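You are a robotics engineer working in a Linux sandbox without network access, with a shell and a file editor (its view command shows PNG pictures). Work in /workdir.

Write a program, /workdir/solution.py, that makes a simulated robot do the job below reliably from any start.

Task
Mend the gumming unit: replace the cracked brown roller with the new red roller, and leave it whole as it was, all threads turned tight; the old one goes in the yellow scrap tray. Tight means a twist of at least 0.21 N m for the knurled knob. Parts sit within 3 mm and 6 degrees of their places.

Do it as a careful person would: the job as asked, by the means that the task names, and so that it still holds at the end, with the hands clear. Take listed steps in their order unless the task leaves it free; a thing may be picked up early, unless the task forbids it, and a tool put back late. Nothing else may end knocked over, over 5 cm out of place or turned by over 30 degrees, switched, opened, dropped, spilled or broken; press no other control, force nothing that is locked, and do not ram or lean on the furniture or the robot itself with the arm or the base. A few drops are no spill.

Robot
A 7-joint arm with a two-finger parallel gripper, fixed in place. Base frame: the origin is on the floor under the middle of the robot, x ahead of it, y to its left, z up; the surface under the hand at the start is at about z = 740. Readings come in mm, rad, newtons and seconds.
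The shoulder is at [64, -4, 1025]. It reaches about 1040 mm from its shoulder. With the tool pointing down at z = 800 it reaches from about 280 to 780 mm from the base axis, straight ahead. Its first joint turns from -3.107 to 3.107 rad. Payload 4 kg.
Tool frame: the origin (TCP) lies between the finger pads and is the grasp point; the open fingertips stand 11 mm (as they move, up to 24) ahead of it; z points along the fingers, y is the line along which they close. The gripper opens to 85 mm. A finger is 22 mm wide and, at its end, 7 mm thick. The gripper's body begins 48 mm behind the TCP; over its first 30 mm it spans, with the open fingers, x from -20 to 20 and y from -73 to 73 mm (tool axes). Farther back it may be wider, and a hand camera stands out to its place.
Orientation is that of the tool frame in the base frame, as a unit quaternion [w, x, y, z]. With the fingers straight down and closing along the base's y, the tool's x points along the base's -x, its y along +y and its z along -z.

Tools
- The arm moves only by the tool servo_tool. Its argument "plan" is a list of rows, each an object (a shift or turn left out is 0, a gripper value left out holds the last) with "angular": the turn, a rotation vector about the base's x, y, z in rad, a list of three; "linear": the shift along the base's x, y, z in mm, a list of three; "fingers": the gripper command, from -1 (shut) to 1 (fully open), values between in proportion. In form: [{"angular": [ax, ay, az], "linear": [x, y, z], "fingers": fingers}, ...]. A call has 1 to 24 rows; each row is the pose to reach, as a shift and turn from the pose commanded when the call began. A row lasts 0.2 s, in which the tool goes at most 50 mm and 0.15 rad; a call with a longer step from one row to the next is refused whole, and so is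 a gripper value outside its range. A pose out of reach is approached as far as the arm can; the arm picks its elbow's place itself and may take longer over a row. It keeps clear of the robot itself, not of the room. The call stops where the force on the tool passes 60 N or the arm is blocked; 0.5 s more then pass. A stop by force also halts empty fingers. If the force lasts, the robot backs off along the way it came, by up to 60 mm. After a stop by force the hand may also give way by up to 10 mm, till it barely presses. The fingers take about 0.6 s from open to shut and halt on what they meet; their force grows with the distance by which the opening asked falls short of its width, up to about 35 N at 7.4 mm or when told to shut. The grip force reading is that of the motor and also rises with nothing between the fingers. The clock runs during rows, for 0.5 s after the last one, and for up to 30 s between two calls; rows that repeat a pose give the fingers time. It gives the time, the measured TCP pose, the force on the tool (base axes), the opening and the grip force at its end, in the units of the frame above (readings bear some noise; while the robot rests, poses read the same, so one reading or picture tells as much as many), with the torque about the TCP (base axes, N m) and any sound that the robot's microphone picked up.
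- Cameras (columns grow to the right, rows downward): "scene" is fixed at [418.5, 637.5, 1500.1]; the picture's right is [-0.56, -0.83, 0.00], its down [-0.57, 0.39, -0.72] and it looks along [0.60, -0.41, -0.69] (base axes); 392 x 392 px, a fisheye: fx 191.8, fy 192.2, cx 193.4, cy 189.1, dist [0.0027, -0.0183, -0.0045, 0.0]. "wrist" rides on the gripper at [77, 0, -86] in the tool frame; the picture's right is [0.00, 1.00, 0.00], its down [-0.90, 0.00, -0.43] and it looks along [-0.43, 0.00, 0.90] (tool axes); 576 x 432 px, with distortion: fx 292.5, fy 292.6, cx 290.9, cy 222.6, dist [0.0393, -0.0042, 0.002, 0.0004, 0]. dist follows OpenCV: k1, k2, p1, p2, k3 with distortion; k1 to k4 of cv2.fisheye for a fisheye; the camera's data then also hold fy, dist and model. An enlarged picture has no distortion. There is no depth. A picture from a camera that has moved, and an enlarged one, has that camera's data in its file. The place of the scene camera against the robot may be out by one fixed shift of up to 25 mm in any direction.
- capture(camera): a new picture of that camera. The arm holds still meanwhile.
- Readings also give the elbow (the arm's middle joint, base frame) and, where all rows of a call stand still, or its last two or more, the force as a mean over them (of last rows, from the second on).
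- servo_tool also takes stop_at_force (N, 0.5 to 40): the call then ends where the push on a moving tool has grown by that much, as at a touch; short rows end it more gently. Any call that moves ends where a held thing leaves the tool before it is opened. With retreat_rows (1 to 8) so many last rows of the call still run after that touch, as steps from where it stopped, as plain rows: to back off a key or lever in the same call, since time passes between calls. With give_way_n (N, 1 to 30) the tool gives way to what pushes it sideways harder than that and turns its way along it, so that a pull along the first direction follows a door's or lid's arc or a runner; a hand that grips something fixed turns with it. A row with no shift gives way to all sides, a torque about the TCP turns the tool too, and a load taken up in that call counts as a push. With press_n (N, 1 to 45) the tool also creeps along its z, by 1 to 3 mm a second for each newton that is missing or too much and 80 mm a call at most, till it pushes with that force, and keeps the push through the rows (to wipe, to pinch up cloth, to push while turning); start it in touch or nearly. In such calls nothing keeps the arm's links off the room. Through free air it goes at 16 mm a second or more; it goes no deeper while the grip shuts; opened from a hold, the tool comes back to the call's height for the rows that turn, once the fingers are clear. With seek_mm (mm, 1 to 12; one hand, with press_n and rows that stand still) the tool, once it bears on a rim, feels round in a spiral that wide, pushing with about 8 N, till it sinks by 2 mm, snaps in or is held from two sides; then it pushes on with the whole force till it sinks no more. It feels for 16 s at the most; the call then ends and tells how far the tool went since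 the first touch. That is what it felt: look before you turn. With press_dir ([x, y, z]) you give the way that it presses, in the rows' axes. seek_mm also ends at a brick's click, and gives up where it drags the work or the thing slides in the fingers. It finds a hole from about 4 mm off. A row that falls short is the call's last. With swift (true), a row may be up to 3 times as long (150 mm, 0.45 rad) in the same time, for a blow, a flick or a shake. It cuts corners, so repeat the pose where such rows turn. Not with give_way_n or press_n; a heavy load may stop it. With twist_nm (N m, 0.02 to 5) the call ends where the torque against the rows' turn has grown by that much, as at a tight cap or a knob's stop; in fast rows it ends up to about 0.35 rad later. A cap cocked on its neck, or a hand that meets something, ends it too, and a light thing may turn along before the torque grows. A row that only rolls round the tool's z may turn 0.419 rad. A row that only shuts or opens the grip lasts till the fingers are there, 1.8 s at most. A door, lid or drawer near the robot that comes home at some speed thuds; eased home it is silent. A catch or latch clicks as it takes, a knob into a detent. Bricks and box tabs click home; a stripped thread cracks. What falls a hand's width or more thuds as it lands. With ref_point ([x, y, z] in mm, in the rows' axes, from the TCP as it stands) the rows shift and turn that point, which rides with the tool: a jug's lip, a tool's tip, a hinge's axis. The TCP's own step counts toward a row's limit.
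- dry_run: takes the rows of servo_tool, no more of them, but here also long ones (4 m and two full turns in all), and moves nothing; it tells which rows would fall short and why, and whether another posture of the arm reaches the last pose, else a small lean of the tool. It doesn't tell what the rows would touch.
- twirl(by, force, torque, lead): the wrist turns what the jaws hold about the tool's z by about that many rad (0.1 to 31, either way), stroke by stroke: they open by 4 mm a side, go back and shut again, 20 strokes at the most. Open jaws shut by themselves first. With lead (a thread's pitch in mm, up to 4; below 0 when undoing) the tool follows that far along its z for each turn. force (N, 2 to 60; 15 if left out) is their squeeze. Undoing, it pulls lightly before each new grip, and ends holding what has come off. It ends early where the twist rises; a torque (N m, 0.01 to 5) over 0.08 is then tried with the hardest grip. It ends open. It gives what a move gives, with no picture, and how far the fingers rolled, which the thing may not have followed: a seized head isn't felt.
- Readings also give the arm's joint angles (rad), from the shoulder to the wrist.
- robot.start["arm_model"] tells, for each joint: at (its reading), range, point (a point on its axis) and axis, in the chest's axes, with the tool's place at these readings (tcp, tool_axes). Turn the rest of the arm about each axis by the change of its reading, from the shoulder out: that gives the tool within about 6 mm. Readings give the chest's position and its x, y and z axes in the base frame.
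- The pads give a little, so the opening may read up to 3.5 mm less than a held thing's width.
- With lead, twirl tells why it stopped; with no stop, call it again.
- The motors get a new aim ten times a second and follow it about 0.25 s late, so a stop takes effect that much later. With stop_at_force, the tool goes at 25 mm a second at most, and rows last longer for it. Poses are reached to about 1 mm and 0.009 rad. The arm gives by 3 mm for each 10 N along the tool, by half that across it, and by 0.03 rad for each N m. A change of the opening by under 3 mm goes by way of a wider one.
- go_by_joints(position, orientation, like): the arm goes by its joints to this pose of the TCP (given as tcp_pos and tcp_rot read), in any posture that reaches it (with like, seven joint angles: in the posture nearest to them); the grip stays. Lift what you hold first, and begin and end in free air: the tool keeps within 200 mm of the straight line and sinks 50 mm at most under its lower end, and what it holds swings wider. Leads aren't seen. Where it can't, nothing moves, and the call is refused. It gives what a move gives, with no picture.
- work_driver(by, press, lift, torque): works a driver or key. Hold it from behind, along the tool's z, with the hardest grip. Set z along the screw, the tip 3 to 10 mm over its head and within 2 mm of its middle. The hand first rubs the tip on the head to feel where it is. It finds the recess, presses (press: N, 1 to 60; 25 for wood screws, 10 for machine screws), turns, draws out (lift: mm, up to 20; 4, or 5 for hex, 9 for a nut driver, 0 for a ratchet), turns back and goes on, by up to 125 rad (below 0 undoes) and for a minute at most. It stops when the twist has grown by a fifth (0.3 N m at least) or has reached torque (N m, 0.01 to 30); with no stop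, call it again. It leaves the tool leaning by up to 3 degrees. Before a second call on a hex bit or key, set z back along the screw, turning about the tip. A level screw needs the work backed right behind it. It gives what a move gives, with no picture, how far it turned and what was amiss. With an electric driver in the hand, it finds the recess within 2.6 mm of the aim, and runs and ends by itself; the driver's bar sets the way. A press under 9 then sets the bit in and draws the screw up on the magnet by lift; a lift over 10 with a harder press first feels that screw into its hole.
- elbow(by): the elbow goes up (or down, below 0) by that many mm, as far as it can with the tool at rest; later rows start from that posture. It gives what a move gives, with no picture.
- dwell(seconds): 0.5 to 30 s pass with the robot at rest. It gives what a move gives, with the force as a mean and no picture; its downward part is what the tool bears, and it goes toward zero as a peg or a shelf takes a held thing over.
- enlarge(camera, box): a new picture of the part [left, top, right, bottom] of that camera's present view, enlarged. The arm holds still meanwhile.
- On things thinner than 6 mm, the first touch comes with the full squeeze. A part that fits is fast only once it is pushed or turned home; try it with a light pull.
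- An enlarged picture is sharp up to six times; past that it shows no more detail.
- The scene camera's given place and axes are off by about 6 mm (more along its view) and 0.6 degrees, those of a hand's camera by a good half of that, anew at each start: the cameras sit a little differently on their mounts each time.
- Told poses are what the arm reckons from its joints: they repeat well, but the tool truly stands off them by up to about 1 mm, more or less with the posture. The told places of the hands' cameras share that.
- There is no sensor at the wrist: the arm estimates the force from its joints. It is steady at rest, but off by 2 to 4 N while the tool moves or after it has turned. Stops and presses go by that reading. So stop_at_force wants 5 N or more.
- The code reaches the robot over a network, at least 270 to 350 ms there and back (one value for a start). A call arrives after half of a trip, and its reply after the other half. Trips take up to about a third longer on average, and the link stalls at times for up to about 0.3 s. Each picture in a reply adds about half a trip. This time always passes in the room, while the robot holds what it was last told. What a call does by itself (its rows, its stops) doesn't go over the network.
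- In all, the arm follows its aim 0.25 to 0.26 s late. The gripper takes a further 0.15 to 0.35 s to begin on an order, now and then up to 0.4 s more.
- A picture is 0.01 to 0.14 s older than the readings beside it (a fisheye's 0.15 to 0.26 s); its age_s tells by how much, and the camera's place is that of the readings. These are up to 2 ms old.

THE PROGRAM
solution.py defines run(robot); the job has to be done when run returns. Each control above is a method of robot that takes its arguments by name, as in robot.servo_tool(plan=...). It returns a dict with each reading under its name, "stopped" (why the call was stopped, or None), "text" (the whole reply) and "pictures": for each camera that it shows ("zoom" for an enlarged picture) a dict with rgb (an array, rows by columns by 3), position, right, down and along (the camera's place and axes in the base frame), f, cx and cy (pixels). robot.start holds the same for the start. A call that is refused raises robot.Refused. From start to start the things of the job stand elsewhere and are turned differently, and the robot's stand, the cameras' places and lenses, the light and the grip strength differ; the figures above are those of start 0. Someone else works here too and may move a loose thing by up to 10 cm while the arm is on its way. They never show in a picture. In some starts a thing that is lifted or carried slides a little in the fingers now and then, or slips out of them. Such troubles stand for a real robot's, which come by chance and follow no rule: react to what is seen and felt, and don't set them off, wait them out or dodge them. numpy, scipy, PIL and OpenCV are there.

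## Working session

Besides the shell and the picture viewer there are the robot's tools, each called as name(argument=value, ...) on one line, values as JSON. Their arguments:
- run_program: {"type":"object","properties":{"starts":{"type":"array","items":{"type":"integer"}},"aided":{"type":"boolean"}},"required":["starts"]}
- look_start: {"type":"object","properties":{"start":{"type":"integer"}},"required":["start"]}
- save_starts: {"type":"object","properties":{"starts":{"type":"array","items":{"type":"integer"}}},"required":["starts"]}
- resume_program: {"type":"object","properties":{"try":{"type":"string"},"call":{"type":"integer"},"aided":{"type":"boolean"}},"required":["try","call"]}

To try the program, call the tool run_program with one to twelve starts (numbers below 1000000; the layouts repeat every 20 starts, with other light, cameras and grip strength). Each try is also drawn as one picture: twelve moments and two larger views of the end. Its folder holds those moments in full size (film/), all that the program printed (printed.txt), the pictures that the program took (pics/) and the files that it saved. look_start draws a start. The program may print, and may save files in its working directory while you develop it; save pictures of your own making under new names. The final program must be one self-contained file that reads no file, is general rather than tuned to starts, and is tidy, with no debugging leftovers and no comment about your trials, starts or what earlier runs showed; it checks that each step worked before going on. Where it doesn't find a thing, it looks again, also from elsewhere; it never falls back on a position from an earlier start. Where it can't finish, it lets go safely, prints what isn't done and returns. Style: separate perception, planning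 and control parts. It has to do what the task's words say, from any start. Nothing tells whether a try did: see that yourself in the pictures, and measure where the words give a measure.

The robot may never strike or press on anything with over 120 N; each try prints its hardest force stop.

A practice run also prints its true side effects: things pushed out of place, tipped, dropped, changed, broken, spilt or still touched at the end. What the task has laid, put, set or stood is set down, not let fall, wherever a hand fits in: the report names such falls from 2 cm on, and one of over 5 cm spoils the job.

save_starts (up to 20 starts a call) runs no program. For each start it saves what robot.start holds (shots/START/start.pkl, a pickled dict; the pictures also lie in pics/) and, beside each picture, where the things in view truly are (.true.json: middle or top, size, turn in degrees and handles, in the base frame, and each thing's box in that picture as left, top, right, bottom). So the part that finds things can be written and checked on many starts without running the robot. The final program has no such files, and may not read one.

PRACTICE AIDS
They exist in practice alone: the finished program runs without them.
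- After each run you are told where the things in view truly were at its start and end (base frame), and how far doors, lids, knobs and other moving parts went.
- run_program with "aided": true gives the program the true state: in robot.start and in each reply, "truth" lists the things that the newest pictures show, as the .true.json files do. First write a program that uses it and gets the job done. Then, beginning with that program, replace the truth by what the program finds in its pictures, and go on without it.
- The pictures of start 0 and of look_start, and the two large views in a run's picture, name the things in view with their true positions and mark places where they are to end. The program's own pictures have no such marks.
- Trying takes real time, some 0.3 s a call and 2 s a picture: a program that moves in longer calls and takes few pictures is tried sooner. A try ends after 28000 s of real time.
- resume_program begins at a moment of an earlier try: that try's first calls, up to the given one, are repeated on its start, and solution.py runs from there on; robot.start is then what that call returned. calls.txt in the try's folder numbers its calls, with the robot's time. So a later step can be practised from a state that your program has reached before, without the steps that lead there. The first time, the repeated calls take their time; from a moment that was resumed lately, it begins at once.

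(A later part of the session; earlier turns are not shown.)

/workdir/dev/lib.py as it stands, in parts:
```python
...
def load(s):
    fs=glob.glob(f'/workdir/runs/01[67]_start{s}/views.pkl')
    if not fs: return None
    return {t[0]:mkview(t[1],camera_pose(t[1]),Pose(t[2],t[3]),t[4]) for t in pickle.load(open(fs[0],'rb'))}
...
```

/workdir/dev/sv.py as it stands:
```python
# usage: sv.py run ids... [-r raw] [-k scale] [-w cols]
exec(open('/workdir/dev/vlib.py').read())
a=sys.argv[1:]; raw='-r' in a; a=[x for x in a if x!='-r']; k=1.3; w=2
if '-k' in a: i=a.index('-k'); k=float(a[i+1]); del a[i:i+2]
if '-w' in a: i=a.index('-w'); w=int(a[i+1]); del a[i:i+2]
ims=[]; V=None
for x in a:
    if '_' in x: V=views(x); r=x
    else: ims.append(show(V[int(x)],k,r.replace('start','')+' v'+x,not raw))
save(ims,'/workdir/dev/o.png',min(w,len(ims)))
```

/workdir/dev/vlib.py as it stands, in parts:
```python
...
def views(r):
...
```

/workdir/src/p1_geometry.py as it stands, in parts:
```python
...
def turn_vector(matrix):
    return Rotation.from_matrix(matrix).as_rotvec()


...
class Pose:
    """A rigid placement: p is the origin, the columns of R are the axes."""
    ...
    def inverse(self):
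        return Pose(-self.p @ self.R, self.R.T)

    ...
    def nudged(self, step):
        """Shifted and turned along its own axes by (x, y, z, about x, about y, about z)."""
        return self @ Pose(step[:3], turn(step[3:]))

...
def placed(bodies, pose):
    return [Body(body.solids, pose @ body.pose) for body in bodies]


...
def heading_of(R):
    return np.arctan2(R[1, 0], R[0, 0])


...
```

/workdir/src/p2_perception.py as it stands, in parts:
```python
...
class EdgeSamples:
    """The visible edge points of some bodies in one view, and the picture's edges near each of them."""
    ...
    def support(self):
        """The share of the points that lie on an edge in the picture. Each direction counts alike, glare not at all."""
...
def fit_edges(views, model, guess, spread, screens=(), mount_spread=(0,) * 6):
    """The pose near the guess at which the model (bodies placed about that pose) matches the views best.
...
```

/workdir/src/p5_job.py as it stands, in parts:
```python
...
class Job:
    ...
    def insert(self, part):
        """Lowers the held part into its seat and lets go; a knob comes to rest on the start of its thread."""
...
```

```bash
cd /workdir && grep -E "fit v|TROUBLE|SEARCH" runs/023_start7/log.txt | head -24 | cut -c1-210; python3 dev/sv.py 023_start7 0 2 3 4 5 6 -k 0.95 -w 3
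```

```text
   9.3 SEARCH frame
  10.7   fit v0 FRAME up1 sup 0.70 at [528.58 -89.78 743.69] yaw 0.005 d [0.77 1.6  3.69] r[0. 0. 5.] 
  10.7   fit v0 FRAME up1 sup 0.60 at [528.53 -89.49 743.66] yaw -3.134 d [-0.72 -1.89  3.66] r[0. 0. 8.] 
  30.5   fit v1 FRAME up1 sup 0.67 at [527.7  -91.66 733.9 ] yaw 0.003 d [-0.89 -1.87 -6.1 ] r[ 0.  0. -2.] mount [ 1.58 -1.01  9.62] r[5. 1. 3.]
  30.5   fit v1 FRAME up1 sup 0.67 at [527.69 -91.7  733.42] yaw 0.003 d [-0.01 -0.04 -0.48] r[0. 0. 1.] mount [-0.02 -0.02  0.52] r[ 1.  0. -1.]
  30.5 TROUBLE in calibrate the views of the unit do not agree
  44.5 SEARCH frame
  45.9   fit v6 FRAME up1 sup 0.84 at [528.19 -89.21 743.51] yaw 0.007 d [0.75 0.04 3.51] r[ 0.  0. 26.] 
  45.9   fit v6 FRAME up1 sup 0.36 at [ 528.71 -106.53  738.84] yaw -0.003 d [-2.21  3.71 -1.16] r[ 0.  0. -8.] 
  45.9   fit v6 FRAME up1 sup 0.36 at [ 528.4  -162.8   741.01] yaw -0.014 d [ 1.03 -3.54  1.01] r[0. 0. 5.] 
  45.9   fit v6 FRAME up1 sup 0.32 at [ 528.51 -146.01  740.43] yaw -0.007 d [-2.45 -0.7   0.43] r[  0.   0. -36.] 
  45.9   fit v6 FRAME up1 sup 0.41 at [528.96 -63.61 739.36] yaw -0.009 d [ 1.62 -2.3  -0.64] r[ 0.  0. 34.] 
  45.9   fit v6 FRAME up1 sup 0.37 at [ 528.65 -118.74  740.9 ] yaw 0.001 d [-2.28  2.01  0.9 ] r[ 0.  0. -4.] 
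  45.9   fit v6 FRAME up1 sup 0.31 at [ 530.66 -183.81  740.2 ] yaw 0.035 d [ 3.22 -0.01  0.2 ] r[ 0.  0. 54.] 
  45.9   fit v6 FRAME up1 sup 0.34 at [564.15 -72.05 742.29] yaw 0.008 d [-1.9  -3.76  2.29] r[  0.   0. -21.] 
  45.9   fit v6 FRAME up1 sup 0.29 at [ 529.06 -189.16  740.22] yaw 0.002 d [1.52 5.1  0.22] r[ 0.  0. 21.] 
  45.9   fit v6 FRAME up1 sup 0.34 at [564.31 -96.14 742.09] yaw 0.006 d [-1.62  0.14  2.09] r[  0.   0. -23.] 
  45.9   fit v6 FRAME up1 sup 0.30 at [564.13 -64.43 740.21] yaw 0.008 d [ 1.82 -6.66  0.21] r[ 0.  0. 27.] 
  45.9   fit v6 FRAME up1 sup 0.39 at [564.19 -89.17 743.59] yaw 0.005 d [-1.79 -6.93  3.59] r[ 0.  0. -0.] 
  80.8   fit v7 FRAME up1 sup 0.67 at [527.62 -91.3  734.36] yaw 0.004 d [-0.58 -2.08 -5.64] r[ 0.  0. -3.] mount [ 2.64 -0.55  9.13] r[ 6. -1.  1.]
  80.8   fit v7 FRAME up1 sup 0.67 at [527.64 -91.34 733.93] yaw 0.005 d [ 0.02 -0.04 -0.43] r[0. 0. 1.] mount [ 0.11 -0.05  0.43] r[ 0. -0. -1.]
  80.8 TROUBLE in calibrate the views of the unit do not agree
  94.5 SEARCH frame
  95.9   fit v12 FRAME up1 sup 0.84 at [528.28 -89.11 743.57] yaw 0.006 d [-0.07 -0.99  3.57] r[ 0.  0. 23.] 
```

View /workdir/dev/o.png

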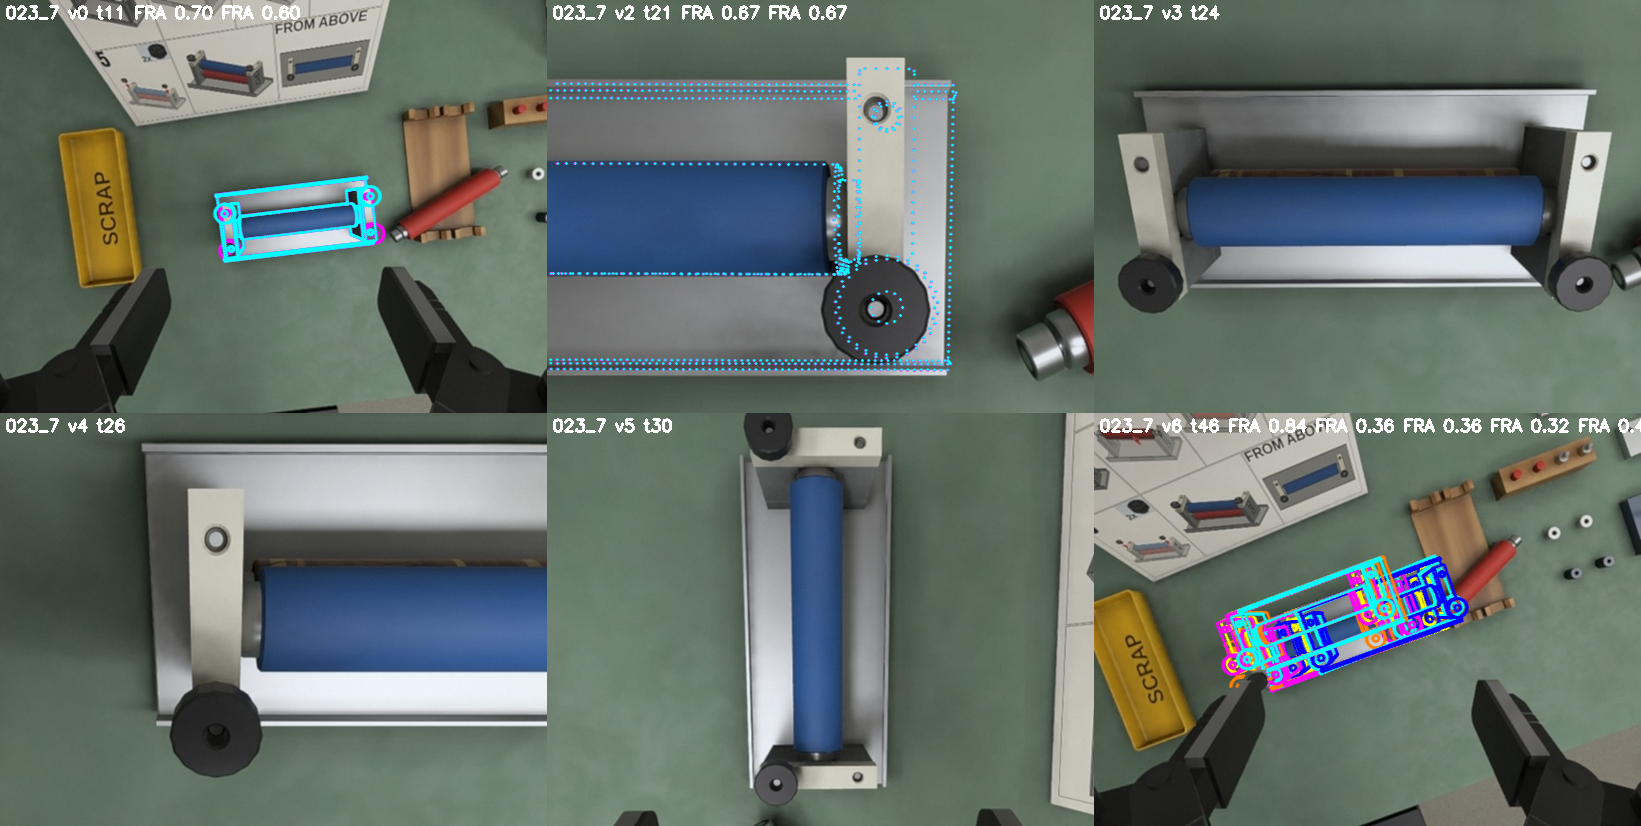

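```bash
cd /workdir && grep -h -E "mount" runs/02[13]_start*/log.txt | cut -c1-170 | awk 'NR%2==1' | sed -E 's/FRAME up1//; s/yaw.*mount/mount/' ; cat > dev/t13.py <<'E'
from vlib import *
V=views(sys.argv[1]); ids=[int(a) for a in sys.argv[2:]] or [1,2,3,4,5]; vs=[V[i] for i in ids]
f=vs[0].fits[0]; model=f['model']; cams=[v.camera for v in vs]
for dz in (-14,-8,0,8):
  for zs in (0,1.5):
    for v,c in zip(vs,cams): v.camera=c.nudged([0,0,dz,0,0,0])
    pose=f['guess']; err=Pose((0,0,dz))
    for share in (1,.3):
        fit=fit_edges(vs,model,pose,share*np.array((9,9,zs,0,0,0.02)),mount_spread=share*np.array((5,5,10,.012,.012,.012)))
        pose=fit.pose; err=err@fit.mount_shift
        for v in vs: v.camera=v.camera@fit.mount_shift
    print(dz,zs,pose.p,err.p,turn_vector(err.R)*1000,np.array([EdgeSamples(v,placed(model,pose),()).support() for v in vs]),flush=True)
E
cd dev && time python3 t13.py 023_start7
```

```text
  36.6   fit v2  sup 0.85 at [629.69 -39.84 739.89] mount [  2.69  -1.03 -12.52] r[-5.  4.  1.]
  30.5   fit v1  sup 0.89 at [544.02 416.84 740.61] mount [ 3.77  3.64 -1.28] r[ 0. -2. -6.]
  30.4   fit v1  sup 0.85 at [473.47 488.05 740.81] mount [ 1.51 -2.65 -0.2 ] r[-4.  2.  2.]
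  31.1   fit v1  sup 0.86 at [580.15 -90.35 740.71] mount [-0.73 -1.1   7.32] r[-4. -2. -2.]
  30.3   fit v1  sup 0.89 at [ 346.88 -473.73  741.01] mount [-0.79 -0.65  1.13] r[-3.  0. -1.]
  31.0   fit v1  sup 0.84 at [579.96 -40.62 740.11] mount [ 1.17 -0.28  1.19] r[-8. -2. -4.]
  34.9   fit v2  sup 0.86 at [679.77 -88.56 740.89] mount [ 3.06  2.43 -1.86] r[3. 4. 2.]
  28.7   fit v1  sup 0.87 at [ 629.54 -140.39  740.04] mount [0.19 1.29 0.88] r[-3. -1.  3.]
  30.9   fit v1  sup 0.84 at [ 529.65 -139.47  739.92] mount [ 0.98 -0.79  2.4 ] r[-1.  2.  1.]
  32.0   fit v1  sup 0.85 at [579.6  -40.15 740.06] mount [ 1.98 -1.49  1.68] r[ 2. -2.  0.]
  30.6   fit v1  sup 0.86 at [ 529.66 -139.16  740.82] mount [-0.11 -0.6  -1.44] r[ 3. -1. -5.]
  32.4   fit v1  sup 0.87 at [580.48 109.83 741.46] mount [ 1.95 -0.88  1.86] r[ 0. -1. -2.]
  30.5   fit v1  sup 0.67 at [527.7  -91.66 733.9 ] mount [ 1.58 -1.01  9.62] r[5. 1. 3.]
  80.8   fit v7  sup 0.67 at [527.62 -91.3  734.36] mount [ 2.64 -0.55  9.13] r[ 6. -1.  1.]
 129.4   fit v13  sup 0.68 at [527.74 -91.55 734.54] mount [ 1.29 -0.92  9.  ] r[5. 2. 2.]
 179.1   fit v19  sup 0.68 at [527.51 -91.15 735.79] mount [ 0.67 -0.55  7.8 ] r[3. 3. 4.]
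 227.4   fit v25  sup 0.68 at [527.62 -91.3  734.95] mount [ 1.09 -0.65  8.66] r[4. 2. 4.]
  31.3   fit v1  sup 0.87 at [629.75  10.02 739.65] mount [ 3.81  1.64 -3.  ] r[-5.  6.  1.]
-14 0 [527.49 -91.59 740.  ] [1.35 0.09 3.48] [ 0.64 -0.59 11.78] [0.76 0.45 0.66 0.8  0.66]
-14 1.5 [527.67 -91.69 733.6 ] [ 1.54 -1.    9.95] [5.35 1.18 2.97] [0.78 0.45 0.84 0.81 0.46]
-8 0 [527.49 -91.62 740.  ] [1.41 0.07 3.49] [ 0.62 -0.74 11.66] [0.76 0.45 0.66 0.8  0.64]
-8 1.5 [527.68 -91.69 733.34] [ 1.53 -1.04 10.21] [5.55 1.29 2.67] [0.78 0.45 0.84 0.82 0.45]
0 0 [527.49 -91.59 740.  ] [1.36 0.06 3.49] [ 0.55 -0.61 11.69] [0.76 0.45 0.66 0.79 0.66]
0 1.5 [527.68 -91.69 733.51] [ 1.55 -1.01 10.03] [5.43 1.19 2.87] [0.78 0.45 0.84 0.81 0.46]
8 0 [527.49 -91.61 740.  ] [1.4  0.02 3.5 ] [ 0.47 -0.7  11.62] [0.75 0.45 0.66 0.79 0.65]
8 1.5 [527.68 -91.7  733.42] [ 1.55 -1.03 10.13] [5.5  1.22 2.73] [0.78 0.46 0.84 0.82 0.45]
real	0m44.807s
user	0m58.879s
sys	0m1.206s
```

```bash
cd /workdir && cat > dev/t14.py <<'E'
from vlib import *
for r in sys.argv[1:]:
  V=views(r); vs=[v for v in V[:7] if v.focal>0][1:6]
  f=vs[0].fits[0]; model=f['model']; print(r)
  for v in vs:
    fit=fit_edges([v],model,f['guess'],(9,9,12,0.03,0.03,0.02))
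    print(fit.pose.p,(turn_vector(fit.pose.R)*1000).round(0),'%.2f'%fit.support,'tool',v.tool.p,'head %.2f'%heading_of(v.tool.R),'f',v.focal,v.centre, 'mount',(v.tool.inverse()@v.camera).p)
E
cd dev && python3 t14.py 023_start7 023_start9; head -22 ../runs/023_start7/log.txt | grep ">" | cut -c1-200; cat ../shots/7/pics/000_wrist.json | tr -d '\n ' | cut -c1-500
```

```text
023_start7
[529.86 -93.53 743.52] [-6.  4.  5.] 0.85 tool [ 528.09  -71.09 1031.56] head -1.56 f 455.5 [286.5 341.9] mount [ 76.6   -0.42 -86.6 ]
[526.33 -88.44 743.33] [2. 6. 6.] 0.88 tool [ 462.17 -195.65  908.01] head 0.00 f 625.5 [350.5 380.4] mount [ 76.6   -0.42 -86.6 ]
[529.19 -89.62 743.58] [-0.  7.  6.] 0.85 tool [ 505.84  -90.86 1011.82] head 0.00 f 544.6 [287.  365.3] mount [ 76.6   -0.42 -86.6 ]
[529.83 -89.73 743.18] [1. 7. 6.] 0.82 tool [485.94  14.01 923.85] head 0.01 f 559.2 [229.4 377.6] mount [ 76.6   -0.42 -86.6 ]
[525.09 -90.46 742.57] [-0. 11.  8.] 0.85 tool [ 529.61 -169.74 1017.31] head 1.57 f 445.0 [288.7 333.7] mount [ 76.6   -0.42 -86.6 ]
023_start9
[635.82   8.01 735.9 ] [-5. -6. -1.] 0.87 tool [ 636.56   33.31 1025.73] head -1.56 f 455.5 [284.9 341.9] mount [ 77.2  -0.2 -86.8]
[632.24  15.42 737.19] [ 6. -4.  1.] 0.90 tool [569.89 -91.09 902.03] head 0.00 f 630.1 [355.1 377.3] mount [ 77.2  -0.2 -86.8]
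[631.76  15.75 736.02] [ 5. -5. -0.] 0.86 tool [ 613.11   13.85 1005.93] head 0.00 f 548.0 [285.2 366.2] mount [ 77.2  -0.2 -86.8]
[631.06  15.6  735.34] [ 7. -4. -0.] 0.84 tool [594.09 118.99 917.72] head 0.00 f 564.6 [229.8 375.5] mount [ 77.2  -0.2 -86.8]
[626.44  13.36 736.46] [  8. -29.  -2.] 0.72 tool [ 636.54  -65.91 1010.54] head 1.57 f 442.9 [290.1 332.4] mount [ 77.2  -0.2 -86.8]
   1.3   > servo 3 [ 0.   0.  93.8] [0. 0. 0.]  -> [456.4, -47.2, 1160.6] F [-0.4, 0.9, -0.2] Mz 0.17 w 85.3 j3/7 1.634 -2.45 
   9.3   > go_by 0 [] []  -> [526.8, -55.4, 1160.7] F [-1.9, 0.6, -0.1] Mz 0.27 w 85.3 j3/7 -0.038 -0.005 
  10.7   > servo 3 [-0.1  0.  -0.7] [ 0. -0.  0.]  -> [526.6, -55.7, 1159.4] F [-1.8, 0.0, -0.1] Mz 0.35 w 85.3 j3/7 -0.037 0.009 
  16.4   > servo 16 [   1.8  -15.2 -127.7] [ 0.32  0.29 -1.43]  -> [528.2, -70.7, 1031.7] F [1.2, -1.1, -0.4] Mz 0.56 w 85.3 j3/7 0.124 -1.367 
  20.9   > servo 16 [ -66.4 -124.4 -124.1] [-0.23 -0.24  1.56]  -> [462.0, -194.9, 907.8] F [0.4, -2.0, 1.6] Mz 0.63 w 85.3 j3/7 -0.342 0.576 
  23.5   > servo 6 [ 43.7 105.1 104.6] [-0.   0.3 -0. ]  -> [505.3, -90.0, 1011.8] F [-0.5, -0.3, -2.0] Mz 0.68 w 85.3 j3/7 -0.278 0.103 
  26.0   > servo 6 [-19.7 104.9 -87.9] [-0.  0.  0.]  -> [485.4, 15.0, 924.0] F [0.3, -2.3, 0.0] Mz 0.59 w 85.3 j3/7 -0.293 -0.168 
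  30.5   > servo 16 [  43.2 -184.5   92.9] [ 0.24 -0.23  1.56]  -> [528.9, -170.0, 1017.2] F [-0.9, 0.8, 0.1] Mz 0.24 w 85.3 j3/7 -0.731 1.806 
  36.7   > servo 2 [0. 0. 0.] [0. 0. 0.]  -> [529.0, -169.8, 1017.3] F [-1.3, 0.6, 0.1] Mz 0.19 w 85.3 j3/7 -0.731 1.805 
  38.4   > servo 4 [  0.    0.  142.9] [0. 0. 0.]  -> [529.6, -170.1, 1159.2] F [-0.4, 0.0, -0.8] Mz 0.42 w 85.3 j3/7 -0.717 1.763 
  44.5   > go_by 0 [] []  -> [501.8, -160.0, 1160.0] F [-0.2, -1.6, -1.8] Mz 0.54 w 85.3 j3/7 -0.264 -0.019 
{"position":[380.5,-47.0,1152.8],"right":[-0.0015,1.0,-0.0067],"down":[0.9025,0.0042,0.4306],"along":[0.4306,-0.0055,-0.9025],"f":292.5,"cx":290.9,"cy":222.6,"fy":292.6,"dist":[0.0393,-0.0042,0.002,0.0004,0],"model":"radial","age_s":0.068}
```

```bash
cd /workdir && cat > dev/t15.py <<'E'
from vlib import *
V=views('023_start7'); model=V[1].fits[0]['model']; g=Pose((530,-90,740))
def one(n,v):
    fit=fit_edges([v],model,g,(9,9,12,0.0,0.0,0.02))
    print(n,fit.pose.p,'%.0f'%(fit.pose.yaw*1000),'%.2f'%fit.support,'tool',v.tool.p.round(0),'head %.2f'%heading_of(v.tool.R),'pitch %.2f'%np.arcsin(v.tool.R[2,0]),[t['centre'] for t in getattr(v,'truth',[]) if t['name']=='blue roller'],flush=True)
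for i in (0,6,7,8,9,10,11,25,26,27,28,29,30,33,34,35): one(i,V[i])
for n,v in load(7).items(): one(n,v)
E
cd dev && python3 t15.py;  head -12 ../runs/023_start9/log.txt | grep ">" | cut -c1-200
```

```text
0 [528.69 -89.74 743.99] 5 0.69 tool [ 527.  -57. 1160.] head -0.11 pitch 0.40 [[530.0, -90.0, 814.0]]
6 [528.23 -89.3  744.05] 8 0.82 tool [ 502. -161. 1160.] head -0.35 pitch 0.40 [[530.0, -90.0, 814.0]]
7 [530.   -92.86 743.05] 5 0.83 tool [ 528.  -71. 1032.] head -1.57 pitch 0.00 [[530.0, -90.0, 814.0]]
8 [526.72 -88.78 742.94] 9 0.78 tool [ 463. -195.  908.] head 0.00 pitch 0.30 [[530.0, -90.0, 814.0]]
9 [529.32 -89.04 743.38] 6 0.85 tool [ 505.  -90. 1012.] head 0.01 pitch 0.00 [[530.0, -90.0, 814.0]]
10 [529.66 -89.68 743.41] 5 0.73 tool [485.  15. 925.] head 0.01 pitch 0.00 [[530.0, -90.0, 814.0]]
11 [525.34 -90.22 742.12] 7 0.79 tool [ 529. -169. 1016.] head 1.58 pitch 0.30 [[530.0, -90.0, 814.0]]
25 [529.99 -93.   743.3 ] 5 0.84 tool [ 528.  -70. 1032.] head -1.57 pitch 0.00 [[530.0, -90.0, 814.0]]
26 [526.67 -88.56 743.29] 8 0.77 tool [ 462. -195.  908.] head 0.00 pitch 0.31 [[530.0, -90.0, 814.0]]
27 [529.45 -89.13 743.38] 6 0.85 tool [ 506.  -90. 1012.] head 0.00 pitch 0.00 [[530.0, -90.0, 814.0]]
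28 [529.86 -89.65 743.33] 5 0.73 tool [486.  15. 924.] head 0.01 pitch -0.00 [[530.0, -90.0, 814.0]]
29 [525.42 -90.24 742.26] 7 0.80 tool [ 530. -169. 1017.] head 1.57 pitch 0.30 [[530.0, -90.0, 814.0]]
30 [529.97 -90.46 735.52] 3 0.75 tool [ 442.  -92. 1149.] head 0.00 pitch 0.30 [[530.0, -90.0, 814.0]]
33 [529.22 -99.3  744.23] -5 0.89 tool [ 523. -379.  945.] head -1.75 pitch 0.00 [[530.0, -90.0, 814.0]]
34 [529.44 -90.84 735.68] 3 0.74 tool [ 443.  -93. 1150.] head -0.00 pitch 0.30 [[530.0, -90.0, 814.0]]
35 [529.62 -90.74 735.84] 4 0.74 tool [ 443.  -93. 1150.] head 0.01 pitch 0.30 [[530.0, -90.0, 814.0]]
start [527.86 -93.47 746.69] 10 0.77 tool [ 457.  -47. 1066.] head 3.14 pitch -0.00 []
survey0 [528.3  -89.63 743.89] 5 0.71 tool [ 527.  -55. 1160.] head -0.12 pitch 0.40 []
survey1 [527.97 -89.07 744.35] 5 0.75 tool [ 454.  -90. 1155.] head 0.00 pitch 0.31 []
calA [529.56 -89.58 743.83] 5 0.84 tool [504. -90. 989.] head -0.00 pitch -0.00 []
calB [525.14 -90.47 742.74] 7 0.76 tool [ 530. -166.  974.] head 1.57 pitch 0.30 []
calC [526.57 -88.99 743.14] 8 0.65 tool [ 464. -195.  894.] head 0.00 pitch 0.30 []
calD [530.21 -93.54 744.56] 5 0.88 tool [529. -63. 989.] head -1.57 pitch -0.00 []
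calE [530.13 -90.33 743.97] 5 0.72 tool [486.  15. 910.] head 0.01 pitch -0.00 []
survey2 [527.36 -86.9  742.15] 6 0.82 tool [ 374. -319. 1085.] head 0.00 pitch 0.30 []
survey3 [530.22 -90.01 741.62] 3 0.81 tool [ 373.  139. 1084.] head 0.00 pitch 0.30 []
   1.5   > servo 1 [ 0.   0.  25.7] [0. 0. 0.]  -> [409.2, -209.2, 1159.8] F [1.0, 0.8, 0.2] Mz -0.12 w 85.2 j3/7 0.483 -2.491 
   9.7   > go_by 0 [] []  -> [462.4, -241.6, 1159.9] F [3.7, 6.3, -2.1] Mz 0.21 w 85.2 j3/7 -0.113 -0.009 
  11.2   > servo 3 [ 0.7 -0.1  0.1] [-0.  0.  0.]  -> [463.9, -241.8, 1159.8] F [3.6, 5.9, -1.8] Mz 0.17 w 85.2 j3/7 -0.113 -0.01 
  16.5   > servo 13 [ 173.5  274.9 -134.2] [ 0.36  0.21 -1.01]  -> [637.2, 33.2, 1025.6] F [3.0, 4.2, -2.0] Mz 0.35 w 85.2 j3/7 0.014 -1.613 
  21.1   > servo 16 [ -67.2 -124.  -124.2] [-0.23 -0.24  1.55]  -> [570.4, -91.1, 902.0] F [3.3, 6.7, -2.4] Mz 0.31 w 85.2 j3/7 -0.41 -0.035 
  23.9   > servo 6 [ 44.1 105.1 104.5] [ 0.   0.3 -0. ]  -> [613.7, 14.3, 1006.3] F [4.0, 5.9, -3.5] Mz 0.45 w 85.2 j3/7 -0.211 -0.105 
```

```bash
cd /workdir && for s in 7 9 12 15 14 11; do echo "== $s"; awk '/INJECT/{n=0} {n++} n<400' runs/023_start$s/log.txt | tac | awk '{print} /INJECT/{exit}' | tac | grep -E "INJECT|INSPECTED|SEARCH" | sed -E 's/array//g; s/np.float64//g' | cut -c1-150 | head -9; done; python3 - <<'E'
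import sys; sys.path.insert(0,'dev')
from vlib import *
for s in (7,9,11,12,14,15):
    V=views(f'023_start{s}'); print(s,len(V))
E
```

```text
== 7
 384.6 INJECT drop of left knob row 3 of 20
 388.4 SEARCH frame
 394.6 SEARCH left knob
 426.9 INSPECTED False left knob kind 0  False true ([577.0, 132.0, 753.0], -65.0, 90) v39
 441.8 INSPECTED False left knob kind 0  False true ([577.0, 132.0, 753.0], -65.0, 90) v41
 457.1 INSPECTED False left knob kind 0  False true ([577.0, 132.0, 753.0], -65.0, 90) v43
 475.9 INSPECTED False left knob kind 0  False true ([577.0, 132.0, 753.0], -65.0, 90) v46
 490.7 INSPECTED False left knob kind 0  False true ([577.0, 132.0, 753.0], -65.0, 90) v48
 505.5 INSPECTED False left knob kind 0  False true ([577.0, 132.0, 753.0], -65.0, 90) v50
== 9
 492.4 INJECT drop of blue roller row 4 of 14
 497.1 SEARCH frame
 499.5 SEARCH blue roller
 529.7 INSPECTED False blue roller kind 0  False true ([637.0, 93.0, 834.0], -60.0, 64) v34
 543.4 INSPECTED False blue roller kind 0  False true ([637.0, 93.0, 834.0], -60.0, 64) v37
 561.5 INSPECTED False blue roller kind 0  False true ([637.0, 93.0, 834.0], -60.0, 64) v41
 576.0 INSPECTED False blue roller kind 0  False true ([637.0, 93.0, 834.0], -60.0, 64) v44
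 599.9 SEARCH frame
 604.0 SEARCH blue roller
== 12
 436.0 INJECT drop of blue roller row 0 of 9
 440.9 SEARCH frame
 444.1 SEARCH blue roller
 477.0 INSPECTED False blue roller kind 0  False true ([493.0, -141.0, 799.0], -69.0, 136) v32
 491.0 INSPECTED False blue roller kind 0  False true ([493.0, -141.0, 799.0], -69.0, 136) v35
 505.2 INSPECTED False blue roller kind 0  False true ([493.0, -141.0, 799.0], -69.0, 136) v38
 515.4 INSPECTED False blue roller kind 0  False true ([493.0, -141.0, 799.0], -69.0, 136) v40
 529.2 INSPECTED False blue roller kind 0  False true ([493.0, -141.0, 799.0], -69.0, 136) v43
 539.5 INSPECTED False blue roller kind 0  False true ([493.0, -141.0, 799.0], -69.0, 136) v45
== 15
 395.9 INJECT drop of right knob row 11 of 21
 401.3 SEARCH frame
 404.3 SEARCH right knob
 440.5 INSPECTED False right knob kind 0  False true ([379.0, -259.0, 751.0], 96.0, 48) v25
 455.7 INSPECTED False right knob kind 0  False true ([379.0, -259.0, 751.0], 96.0, 48) v27
 474.1 INSPECTED False right knob kind 0  False true ([379.0, -259.0, 751.0], 96.0, 48) v30
 487.7 INSPECTED False right knob kind 0  False true ([379.0, -259.0, 751.0], 96.0, 48) v32
 505.0 INSPECTED False right knob kind 0  False true ([379.0, -259.0, 751.0], 96.0, 48) v35
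 518.1 INSPECTED False right knob kind 0  False true ([380.0, 80.0, 749.0], 82.0, 0) v37
== 14
1121.0 INJECT drop of left keeper row 5 of 24
1126.6 SEARCH frame
1128.7 SEARCH left keeper
1169.9 INSPECTED True left keeper kind 0 seat (([579.89,  64.19, 826.92]), 1, (0.0)) true ([580.0, 65.0, 833.0], -89.0, 0) v119
1218.5 SEARCH frame
1222.9 SEARCH left knob
1255.4 INSPECTED False left knob kind 1  False true ([553.0, -145.0, 855.0], -74.0, 0) v130
1268.5 INSPECTED False left knob kind 1  False true ([553.0, -145.0, 855.0], -74.0, 0) v132
1281.4 INSPECTED False left knob kind 1  False true ([553.0, -145.0, 855.0], -74.0, 0) v134
== 11
 486.4 INJECT drop of right keeper row 1 of 6
 489.9 SEARCH frame
 492.3 SEARCH right keeper
 525.0 INSPECTED False right keeper kind 0  False true ([539.0, -280.0, 748.0], -127.0, 90) v38
 535.2 INSPECTED False right keeper kind 0  False true ([539.0, -280.0, 748.0], -127.0, 90) v40
 545.7 INSPECTED False right keeper kind 0  False true ([539.0, -280.0, 748.0], -127.0, 90) v42
 564.3 INSPECTED False right keeper kind 0  False true ([539.0, -280.0, 748.0], -127.0, 90) v45
 574.3 INSPECTED True right keeper kind 1  (([ 538.59, -280.43,  740.75]), 50, (0.0)) true ([539.0, -280.0, 748.0], -127.0, 90) v47
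7 237
9 164
11 56
12 86
14 497
15 326
```

```bash
cd /workdir && python3 dev/sv.py 023_start7 38 023_start15 24 25 023_start14 129 023_start9 33 34 023_start12 31 72 023_start11 37 -r -k 0.95 -w 3
```

```text
(no output)
```

View /workdir/dev/o.png

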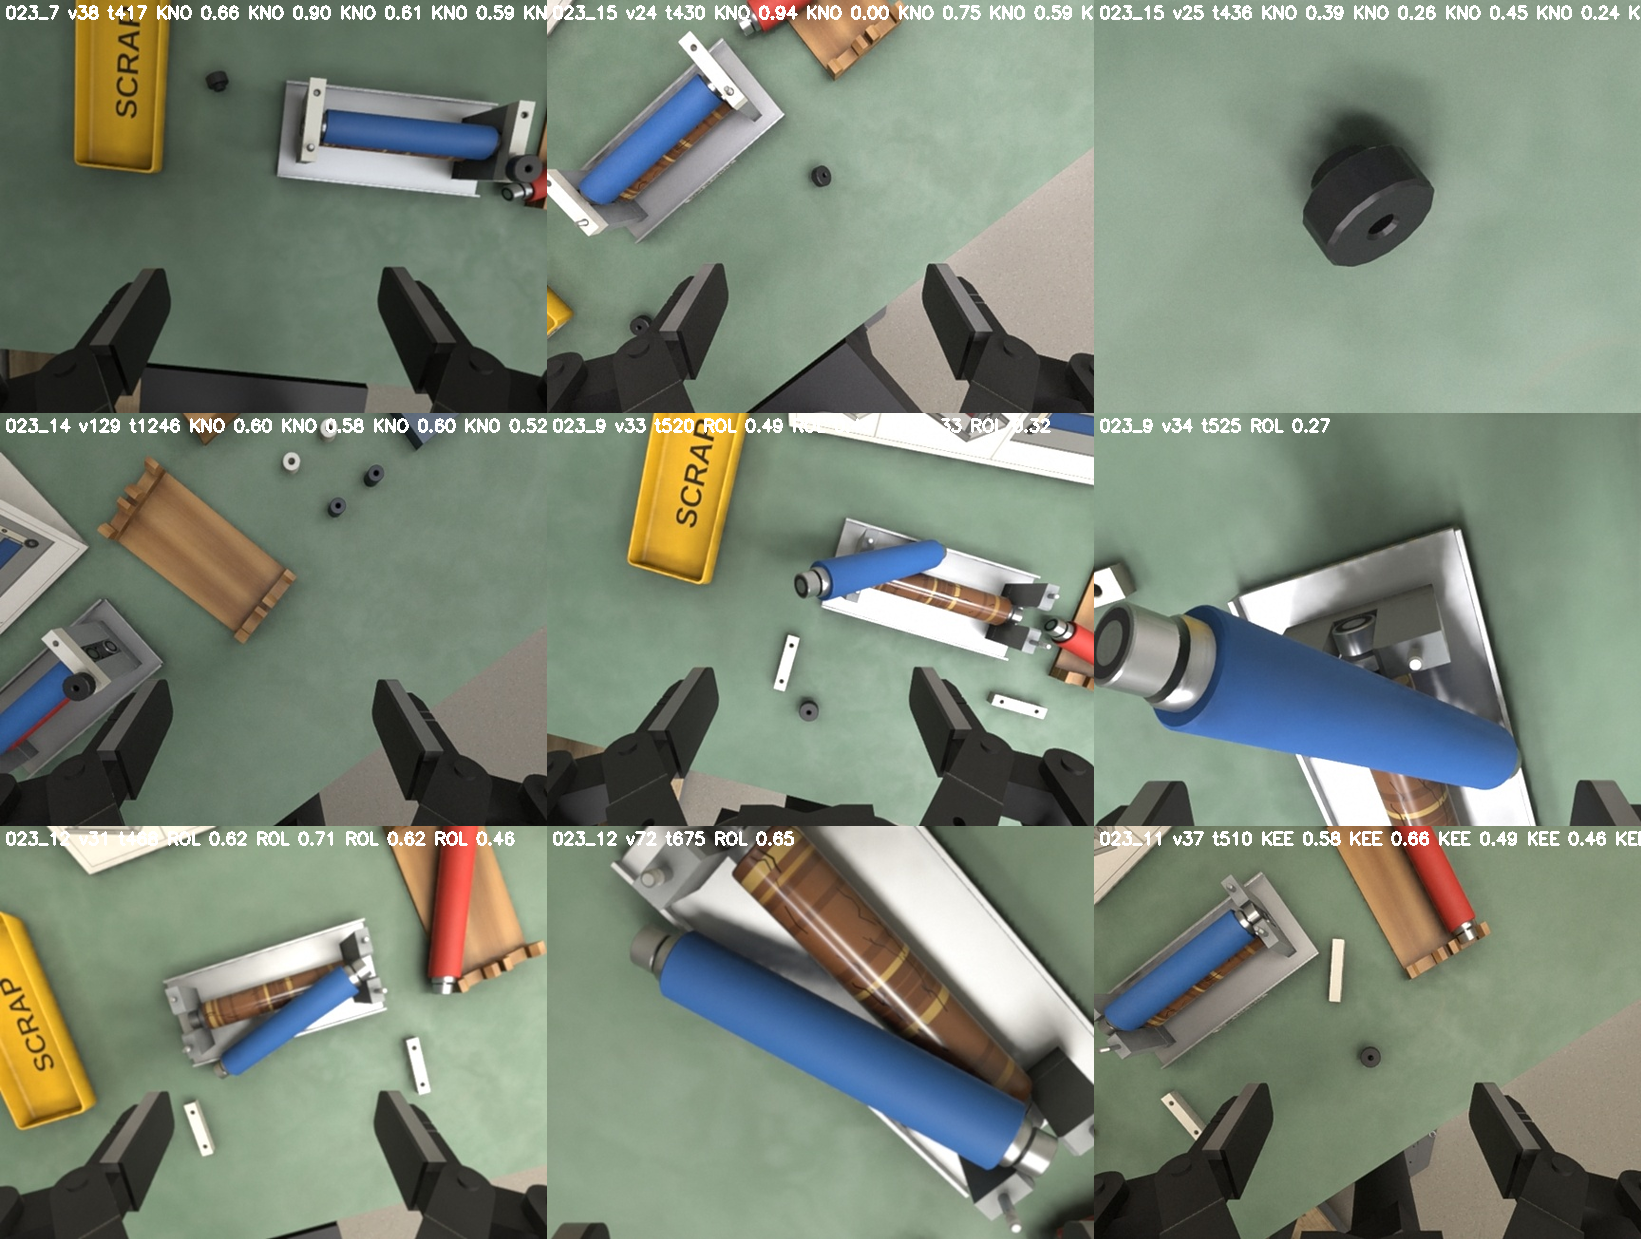

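```bash
cd /workdir && grep -B3 -m2 "TROUBLE in search the arm did not" runs/023_start14/log.txt | grep -v " fit " | cut -c1-330; grep -B4 -m1 "TROUBLE in inspect the arm did not" runs/023_start7/log.txt | grep -v " fit "| cut -c1-330;  echo; awk '$1>425 && $1<468' runs/023_start11/log.txt | grep -v "KEEPER up. sup 0.[0-5]" | cut -c1-170 | head -30; echo; awk '$1>415 && $1<480' runs/023_start14/log.txt | grep -v "sup 0.[0-5]" | cut -c1-190 | head -30
```

```text
1499.4 INSPECTED False left knob kind 1  False true ([553.0, -145.0, 855.0], -74.0, 0) v169
1506.7   > servo 20 [ 35.9 557.4 155.5] [-0.33 -0.13  2.47]  -> [155.0, -28.4, 1025.0] F [-1.5, -0.3, 0.5] Mz -0.03 w 85.2 j3/7 2.978 0.396 ["out of reach, approached as far as the arm can: row 13 (row 13: the arm would meet the robot's body; short by 8.0 mm and 0.035 rad)"]
1508.1   > servo 19 [ 30.7 481.3 135. ] [ 0.06 -0.27  2.14]  -> [155.4, -9.9, 1030.8] F [-0.4, -1.0, -1.0] Mz -0.01 w 85.2 j3/7 2.974 0.265 ["out of reach, approached as far as the arm can: row 1 (row 1: the arm would meet the robot's body; short by 10.0 mm and 0.035 rad)"]
1508.1 TROUBLE in search the arm did not reach [ 186.  453. 1160.] (None)
--
1794.1 INSPECTED False left knob kind 1  False true ([553.0, -145.0, 855.0], -74.0, 0) v214
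1802.3   > servo 20 [ 35.7 557.1 155.5] [-0.32 -0.13  2.47]  -> [155.6, -15.2, 1028.4] F [-0.7, -0.7, 0.6] Mz -0.09 w 85.2 j3/7 2.976 0.356 ["out of reach, approached as far as the arm can: row 14 (row 14: the arm would meet the robot's body; short by 24.0 mm and 0.105 rad)"]
1803.4   > servo 19 [ 30.1 468.1 131.6] [ 0.07 -0.26  2.08]  -> [155.7, -15.7, 1028.6] F [-0.2, -0.3, 0.8] Mz -0.07 w 85.2 j3/7 2.976 0.354 ["out of reach, approached as far as the arm can: row 1 (row 1: the arm would meet the robot's body; short by 29.0 mm and 0.122 rad)"]
1803.4 TROUBLE in search the arm did not reach [ 186.  453. 1160.] (None)
1389.7 INSPECTED False left knob kind 0  False true ([577.0, 132.0, 753.0], -65.0, 90) v185
1389.7 INSPECT left knob
1398.6   > servo 20 [-217.5  362.7  -91.4] [-0.    0.    2.74]  -> [327.5, 295.1, 955.1] F [-0.4, -2.5, 1.8] Mz 0.37 w 85.3 j3/7 1.649 -0.389 ['out of reach, approached as far as the arm can: row 17 (row 17: joint 1 at its end (1 is at the shoulder); short by 6.0 mm and 0.035 rad)']
1399.6   > servo 10 [-79.4 131.2 -33.3] [-0.    0.    0.99]  -> [326.4, 296.1, 955.2] F [0.0, -2.9, 1.3] Mz 0.39 w 85.3 j3/7 1.649 -0.384 ['out of reach, approached as far as the arm can: row 1 (row 1: joint 1 at its end (1 is at the shoulder); short by 18.0 mm and 0.105 rad)']
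1399.6 TROUBLE in inspect the arm did not reach [248. 426. 922.] (None)

 430.2   > servo 19 [ 13.8 104.1  82.7] [-0.   -0.    2.32]  -> [641.2, -17.9, 1010.1] F [1.4, 0.4, -1.7] Mz -0.05 w 85.1 j3/7 -0.845 0.742 
 435.1   > servo 18 [ -2.5 -37.4   0.1] [ 0.  -0.  -2.2]  -> [638.5, -55.7, 1010.6] F [0.4, 1.6, 0.5] Mz -0.04 w 85.1 j3/7 -0.405 -1.22 
 435.1 INSPECTED False left keeper kind 0  False true ([499.0, 20.0, 747.0], -90.0, 0) v27
 435.1 INSPECT left keeper
 440.7   > servo 18 [ 17.8   7.5 -84.1] [-0.    0.    2.15]  -> [656.0, -48.1, 926.1] F [0.3, 1.2, 0.5] Mz 0.11 w 85.1 j3/7 -0.829 0.705 
 445.7   > servo 18 [ -4.1 -37.1   0.1] [-0.  -0.  -2.2]  -> [652.6, -85.1, 926.8] F [0.7, 1.4, -1.2] Mz -0.05 w 85.1 j3/7 -0.365 -1.23 
 445.7   fit v29 KEEPER up-0 sup 0.52 at [645.95 -62.92 735.7 ] yaw 1.574 d [ 2.63 -1.2  -7.35] r[23. 76. 19.] 
 445.7 INSPECTED False left keeper kind 0  False true ([499.0, 20.0, 747.0], -90.0, 0) v29
 450.4   > servo 14 [-226.2  101.8  228.6] [-0.18 -0.27  1.25]  -> [426.5, 17.0, 1155.4] F [1.1, 1.1, -2.4] Mz -0.17 w 85.1 j3/7 -0.571 0.096 
 450.4   fit v31 KEEPER up1 sup 0.99 at [499.02  20.17 741.26] yaw 0.002 d [-0.29 -2.07  1.22] r[ 0.  0. -1.] 
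 450.4   fit v31 KEEPER up1 sup 1.00 at [ 625.64 -134.68  740.15] yaw -1.573 d [-0.57  0.34  0.11] r[ 0.  0. -6.] 
 450.4   fit v31 KEEPER up1 sup 0.67 at [629.31 -35.05 829.92] yaw -0.000 d [-0.4   0.36  4.14] r[  -0. -217.   -0.] 
 450.4   fit v31 KEEPER up1 sup 0.74 at [627.71 -34.07 838.09] yaw -0.000 d [-2.    1.34  5.3 ] r[  -0. -211.   -0.] 
 450.4   fit v31 KEEPER up1 sup 0.74 at [627.85 -34.07 838.26] yaw -0.000 d [-1.87  1.34 -1.53] r[  -0. -203.    0.] 
 450.4   fit v31 KEEPER up1 sup 0.67 at [627.72 -34.12 838.47] yaw -0.000 d [-2.    1.29 -8.31] r[  0. 160.  -0.] 
 450.4 INSPECT left keeper
 462.7   > servo 13 [  81.4   22.4 -227. ] [-0.18  0.26  1.09]  -> [507.4, 39.7, 927.9] F [0.7, 0.0, 0.0] Mz -0.04 w 85.1 j3/7 -0.684 0.716 
 467.6   > servo 18 [  1.8 -37.4   0.1] [ 0.   0.  -2.2]  -> [509.5, 1.9, 928.5] F [0.4, 1.1, -0.5] Mz 0.14 w 85.1 j3/7 -0.141 -1.127 
 467.6   fit v32 KEEPER up1 sup 0.72 at [498.85  19.92 740.68] yaw 0.005 d [-0.18 -0.25 -2.37] r[-1. -2.  2.] 
 467.6   fit v32 KEEPER up-0 sup 0.42 at [498.79  19.88 738.19] yaw 1.575 d [-0.29  0.24 -4.86] r[-2. 41.  2.] 
 467.6 INSPECTED True left keeper kind 0  (array([498.85,  19.92, 740.68]), 0, np.float64(0.0)) true ([499.0, 20.0, 747.0], -90.0, 0) v32
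 467.6 ATTEMPT take off the right keeper
 467.6 STATE 147
 467.6 SURVEY

 416.6   > servo 18 [-23.5 -29.3  -0. ] [-0.  -0.  -2.2]  -> [504.9, -381.0, 927.2] F [-0.8, -1.9, -1.4] Mz -0.08 w 85.2 j3/7 0.85 -0.672 
 416.6   fit v46 KNOB up0 sup 0.71 at [ 503.45 -366.23  740.01] yaw -1.335 d [ 3.5  -7.28 -3.05] r[  -0.  -17. -107.] 
 416.6 INSPECTED True left knob kind 1  (array([ 503.45, -366.23,  740.01]), -76, np.float64(0.0)) true ([553.0, -145.0, 849.0], -90.0, 0) v46
 416.6 ATTEMPT take off the right knob
 416.6 STATE 127
 416.6 SURVEY
 423.3   > servo 17 [-10.2 340.5 228.6] [-0.27 -0.22  1.76]  -> [494.1, -40.8, 1155.4] F [-2.0, -4.0, -3.1] Mz 0.26 w 85.2 j3/7 0.536 0.178 
 423.3   fit v48 FRAME up1 sup 0.79 at [579.59 -40.16 740.73] yaw 0.001 d [-0.52  0.3   0.41] r[ 0.  0. -0.] 
 423.3 TAKE right knob
 427.2   > servo 9 [  58.7 -104.9 -243.5] [ 0.   0.3 -0. ]  -> [553.3, -145.3, 911.4] F [-2.7, -3.4, -2.9] Mz 0.06 w 41.6 j3/7 0.567 0.588 
 427.2   fit v49 FRAME up1 sup 0.89 at [579.79 -40.45 740.38] yaw 0.001 d [-0.32  0.    0.06] r[ 0.  0. -0.] 
 427.2   fit v49 KNOB up1 sup 0.81 at [ 552.78 -145.47  840.16] yaw 0.001 d [-0.07  0.   -0.23] r[0. 0. 0.] 
 427.2 LIFT right knob
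 429.7   > servo 1 [-0.5 -0.   0. ] [-0. -0. -0.]  -> [553.3, -145.2, 911.6] F [-2.2, -3.5, -2.8] Mz 0.06 w 41.6 j3/7 0.567 0.586 
 432.3   > servo 9 [  0.   0. -44.] [ 0. -0.  0.] {'stop_at_force': 7} -> [552.6, -145.5, 867.5] F [-0.6, 1.0, 1.1] Mz 0.25 w 41.6 j3/7 0.534 0.613 
 434.0   > servo 2 [0. 0. 0.] [0. 0. 0.]  -> [552.7, -144.9, 868.0] F [-0.7, 2.4, 1.1] Mz 0.19 w 28.0 j3/7 0.534 0.613 
 434.0 UNSCREW right knob
 439.6   > servo 13 [0. 0. 0.] [ 0.   -0.   -2.96]  -> [552.5, -144.9, 868.0] F [1.2, 4.7, 4.3] Mz -0.01 w 27.6 j3/7 1.419 -1.868 
 444.1   > servo 12 [0. 0. 0.] [-0.   0.   4.7]  -> [552.8, -144.5, 868.2] F [-0.8, 5.9, 1.2] Mz 0.04 w 26.8 j3/7 -1.166 1.328 
 450.5   > servo 14 [0.  0.  0.7] [ 0.   -0.   -3.68]  -> [552.8, -145.4, 868.8] F [1.2, 2.9, 0.2] Mz -0.02 w 26.8 j3/7 1.438 -0.836 
 454.9   > servo 12 [0. 0. 0.] [-0.   0.   4.7]  -> [552.5, -144.8, 869.4] F [-0.6, 6.7, 4.1] Mz -0.06 w 26.8 j3/7 -1.204 2.33 
 462.5   > servo 17 [0.  0.  0.7] [ 0.   -0.   -4.68]  -> [552.9, -145.3, 869.6] F [0.8, 2.9, 2.6] Mz -0.07 w 28.0 j3/7 1.215 -0.923 
 467.0   > servo 12 [0. 0. 0.] [-0.   0.   4.7]  -> [552.7, -144.9, 870.1] F [-2.2, 5.6, 4.8] Mz 0.0 w 28.0 j3/7 -1.267 2.316 
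 474.0   > servo 17 [0.  0.  0.7] [ 0.   -0.   -4.67]  -> [553.0, -145.4, 869.7] F [0.3, 2.0, 1.9] Mz 0.01 w 27.2 j3/7 1.171 -0.916 
 478.7   > servo 12 [0. 0. 0.] [-0.   0.   4.7]  -> [552.5, -144.8, 870.3] F [0.2, 6.8, 3.9] Mz -0.24 w 26.8 j3/7 -1.223 2.381 
```

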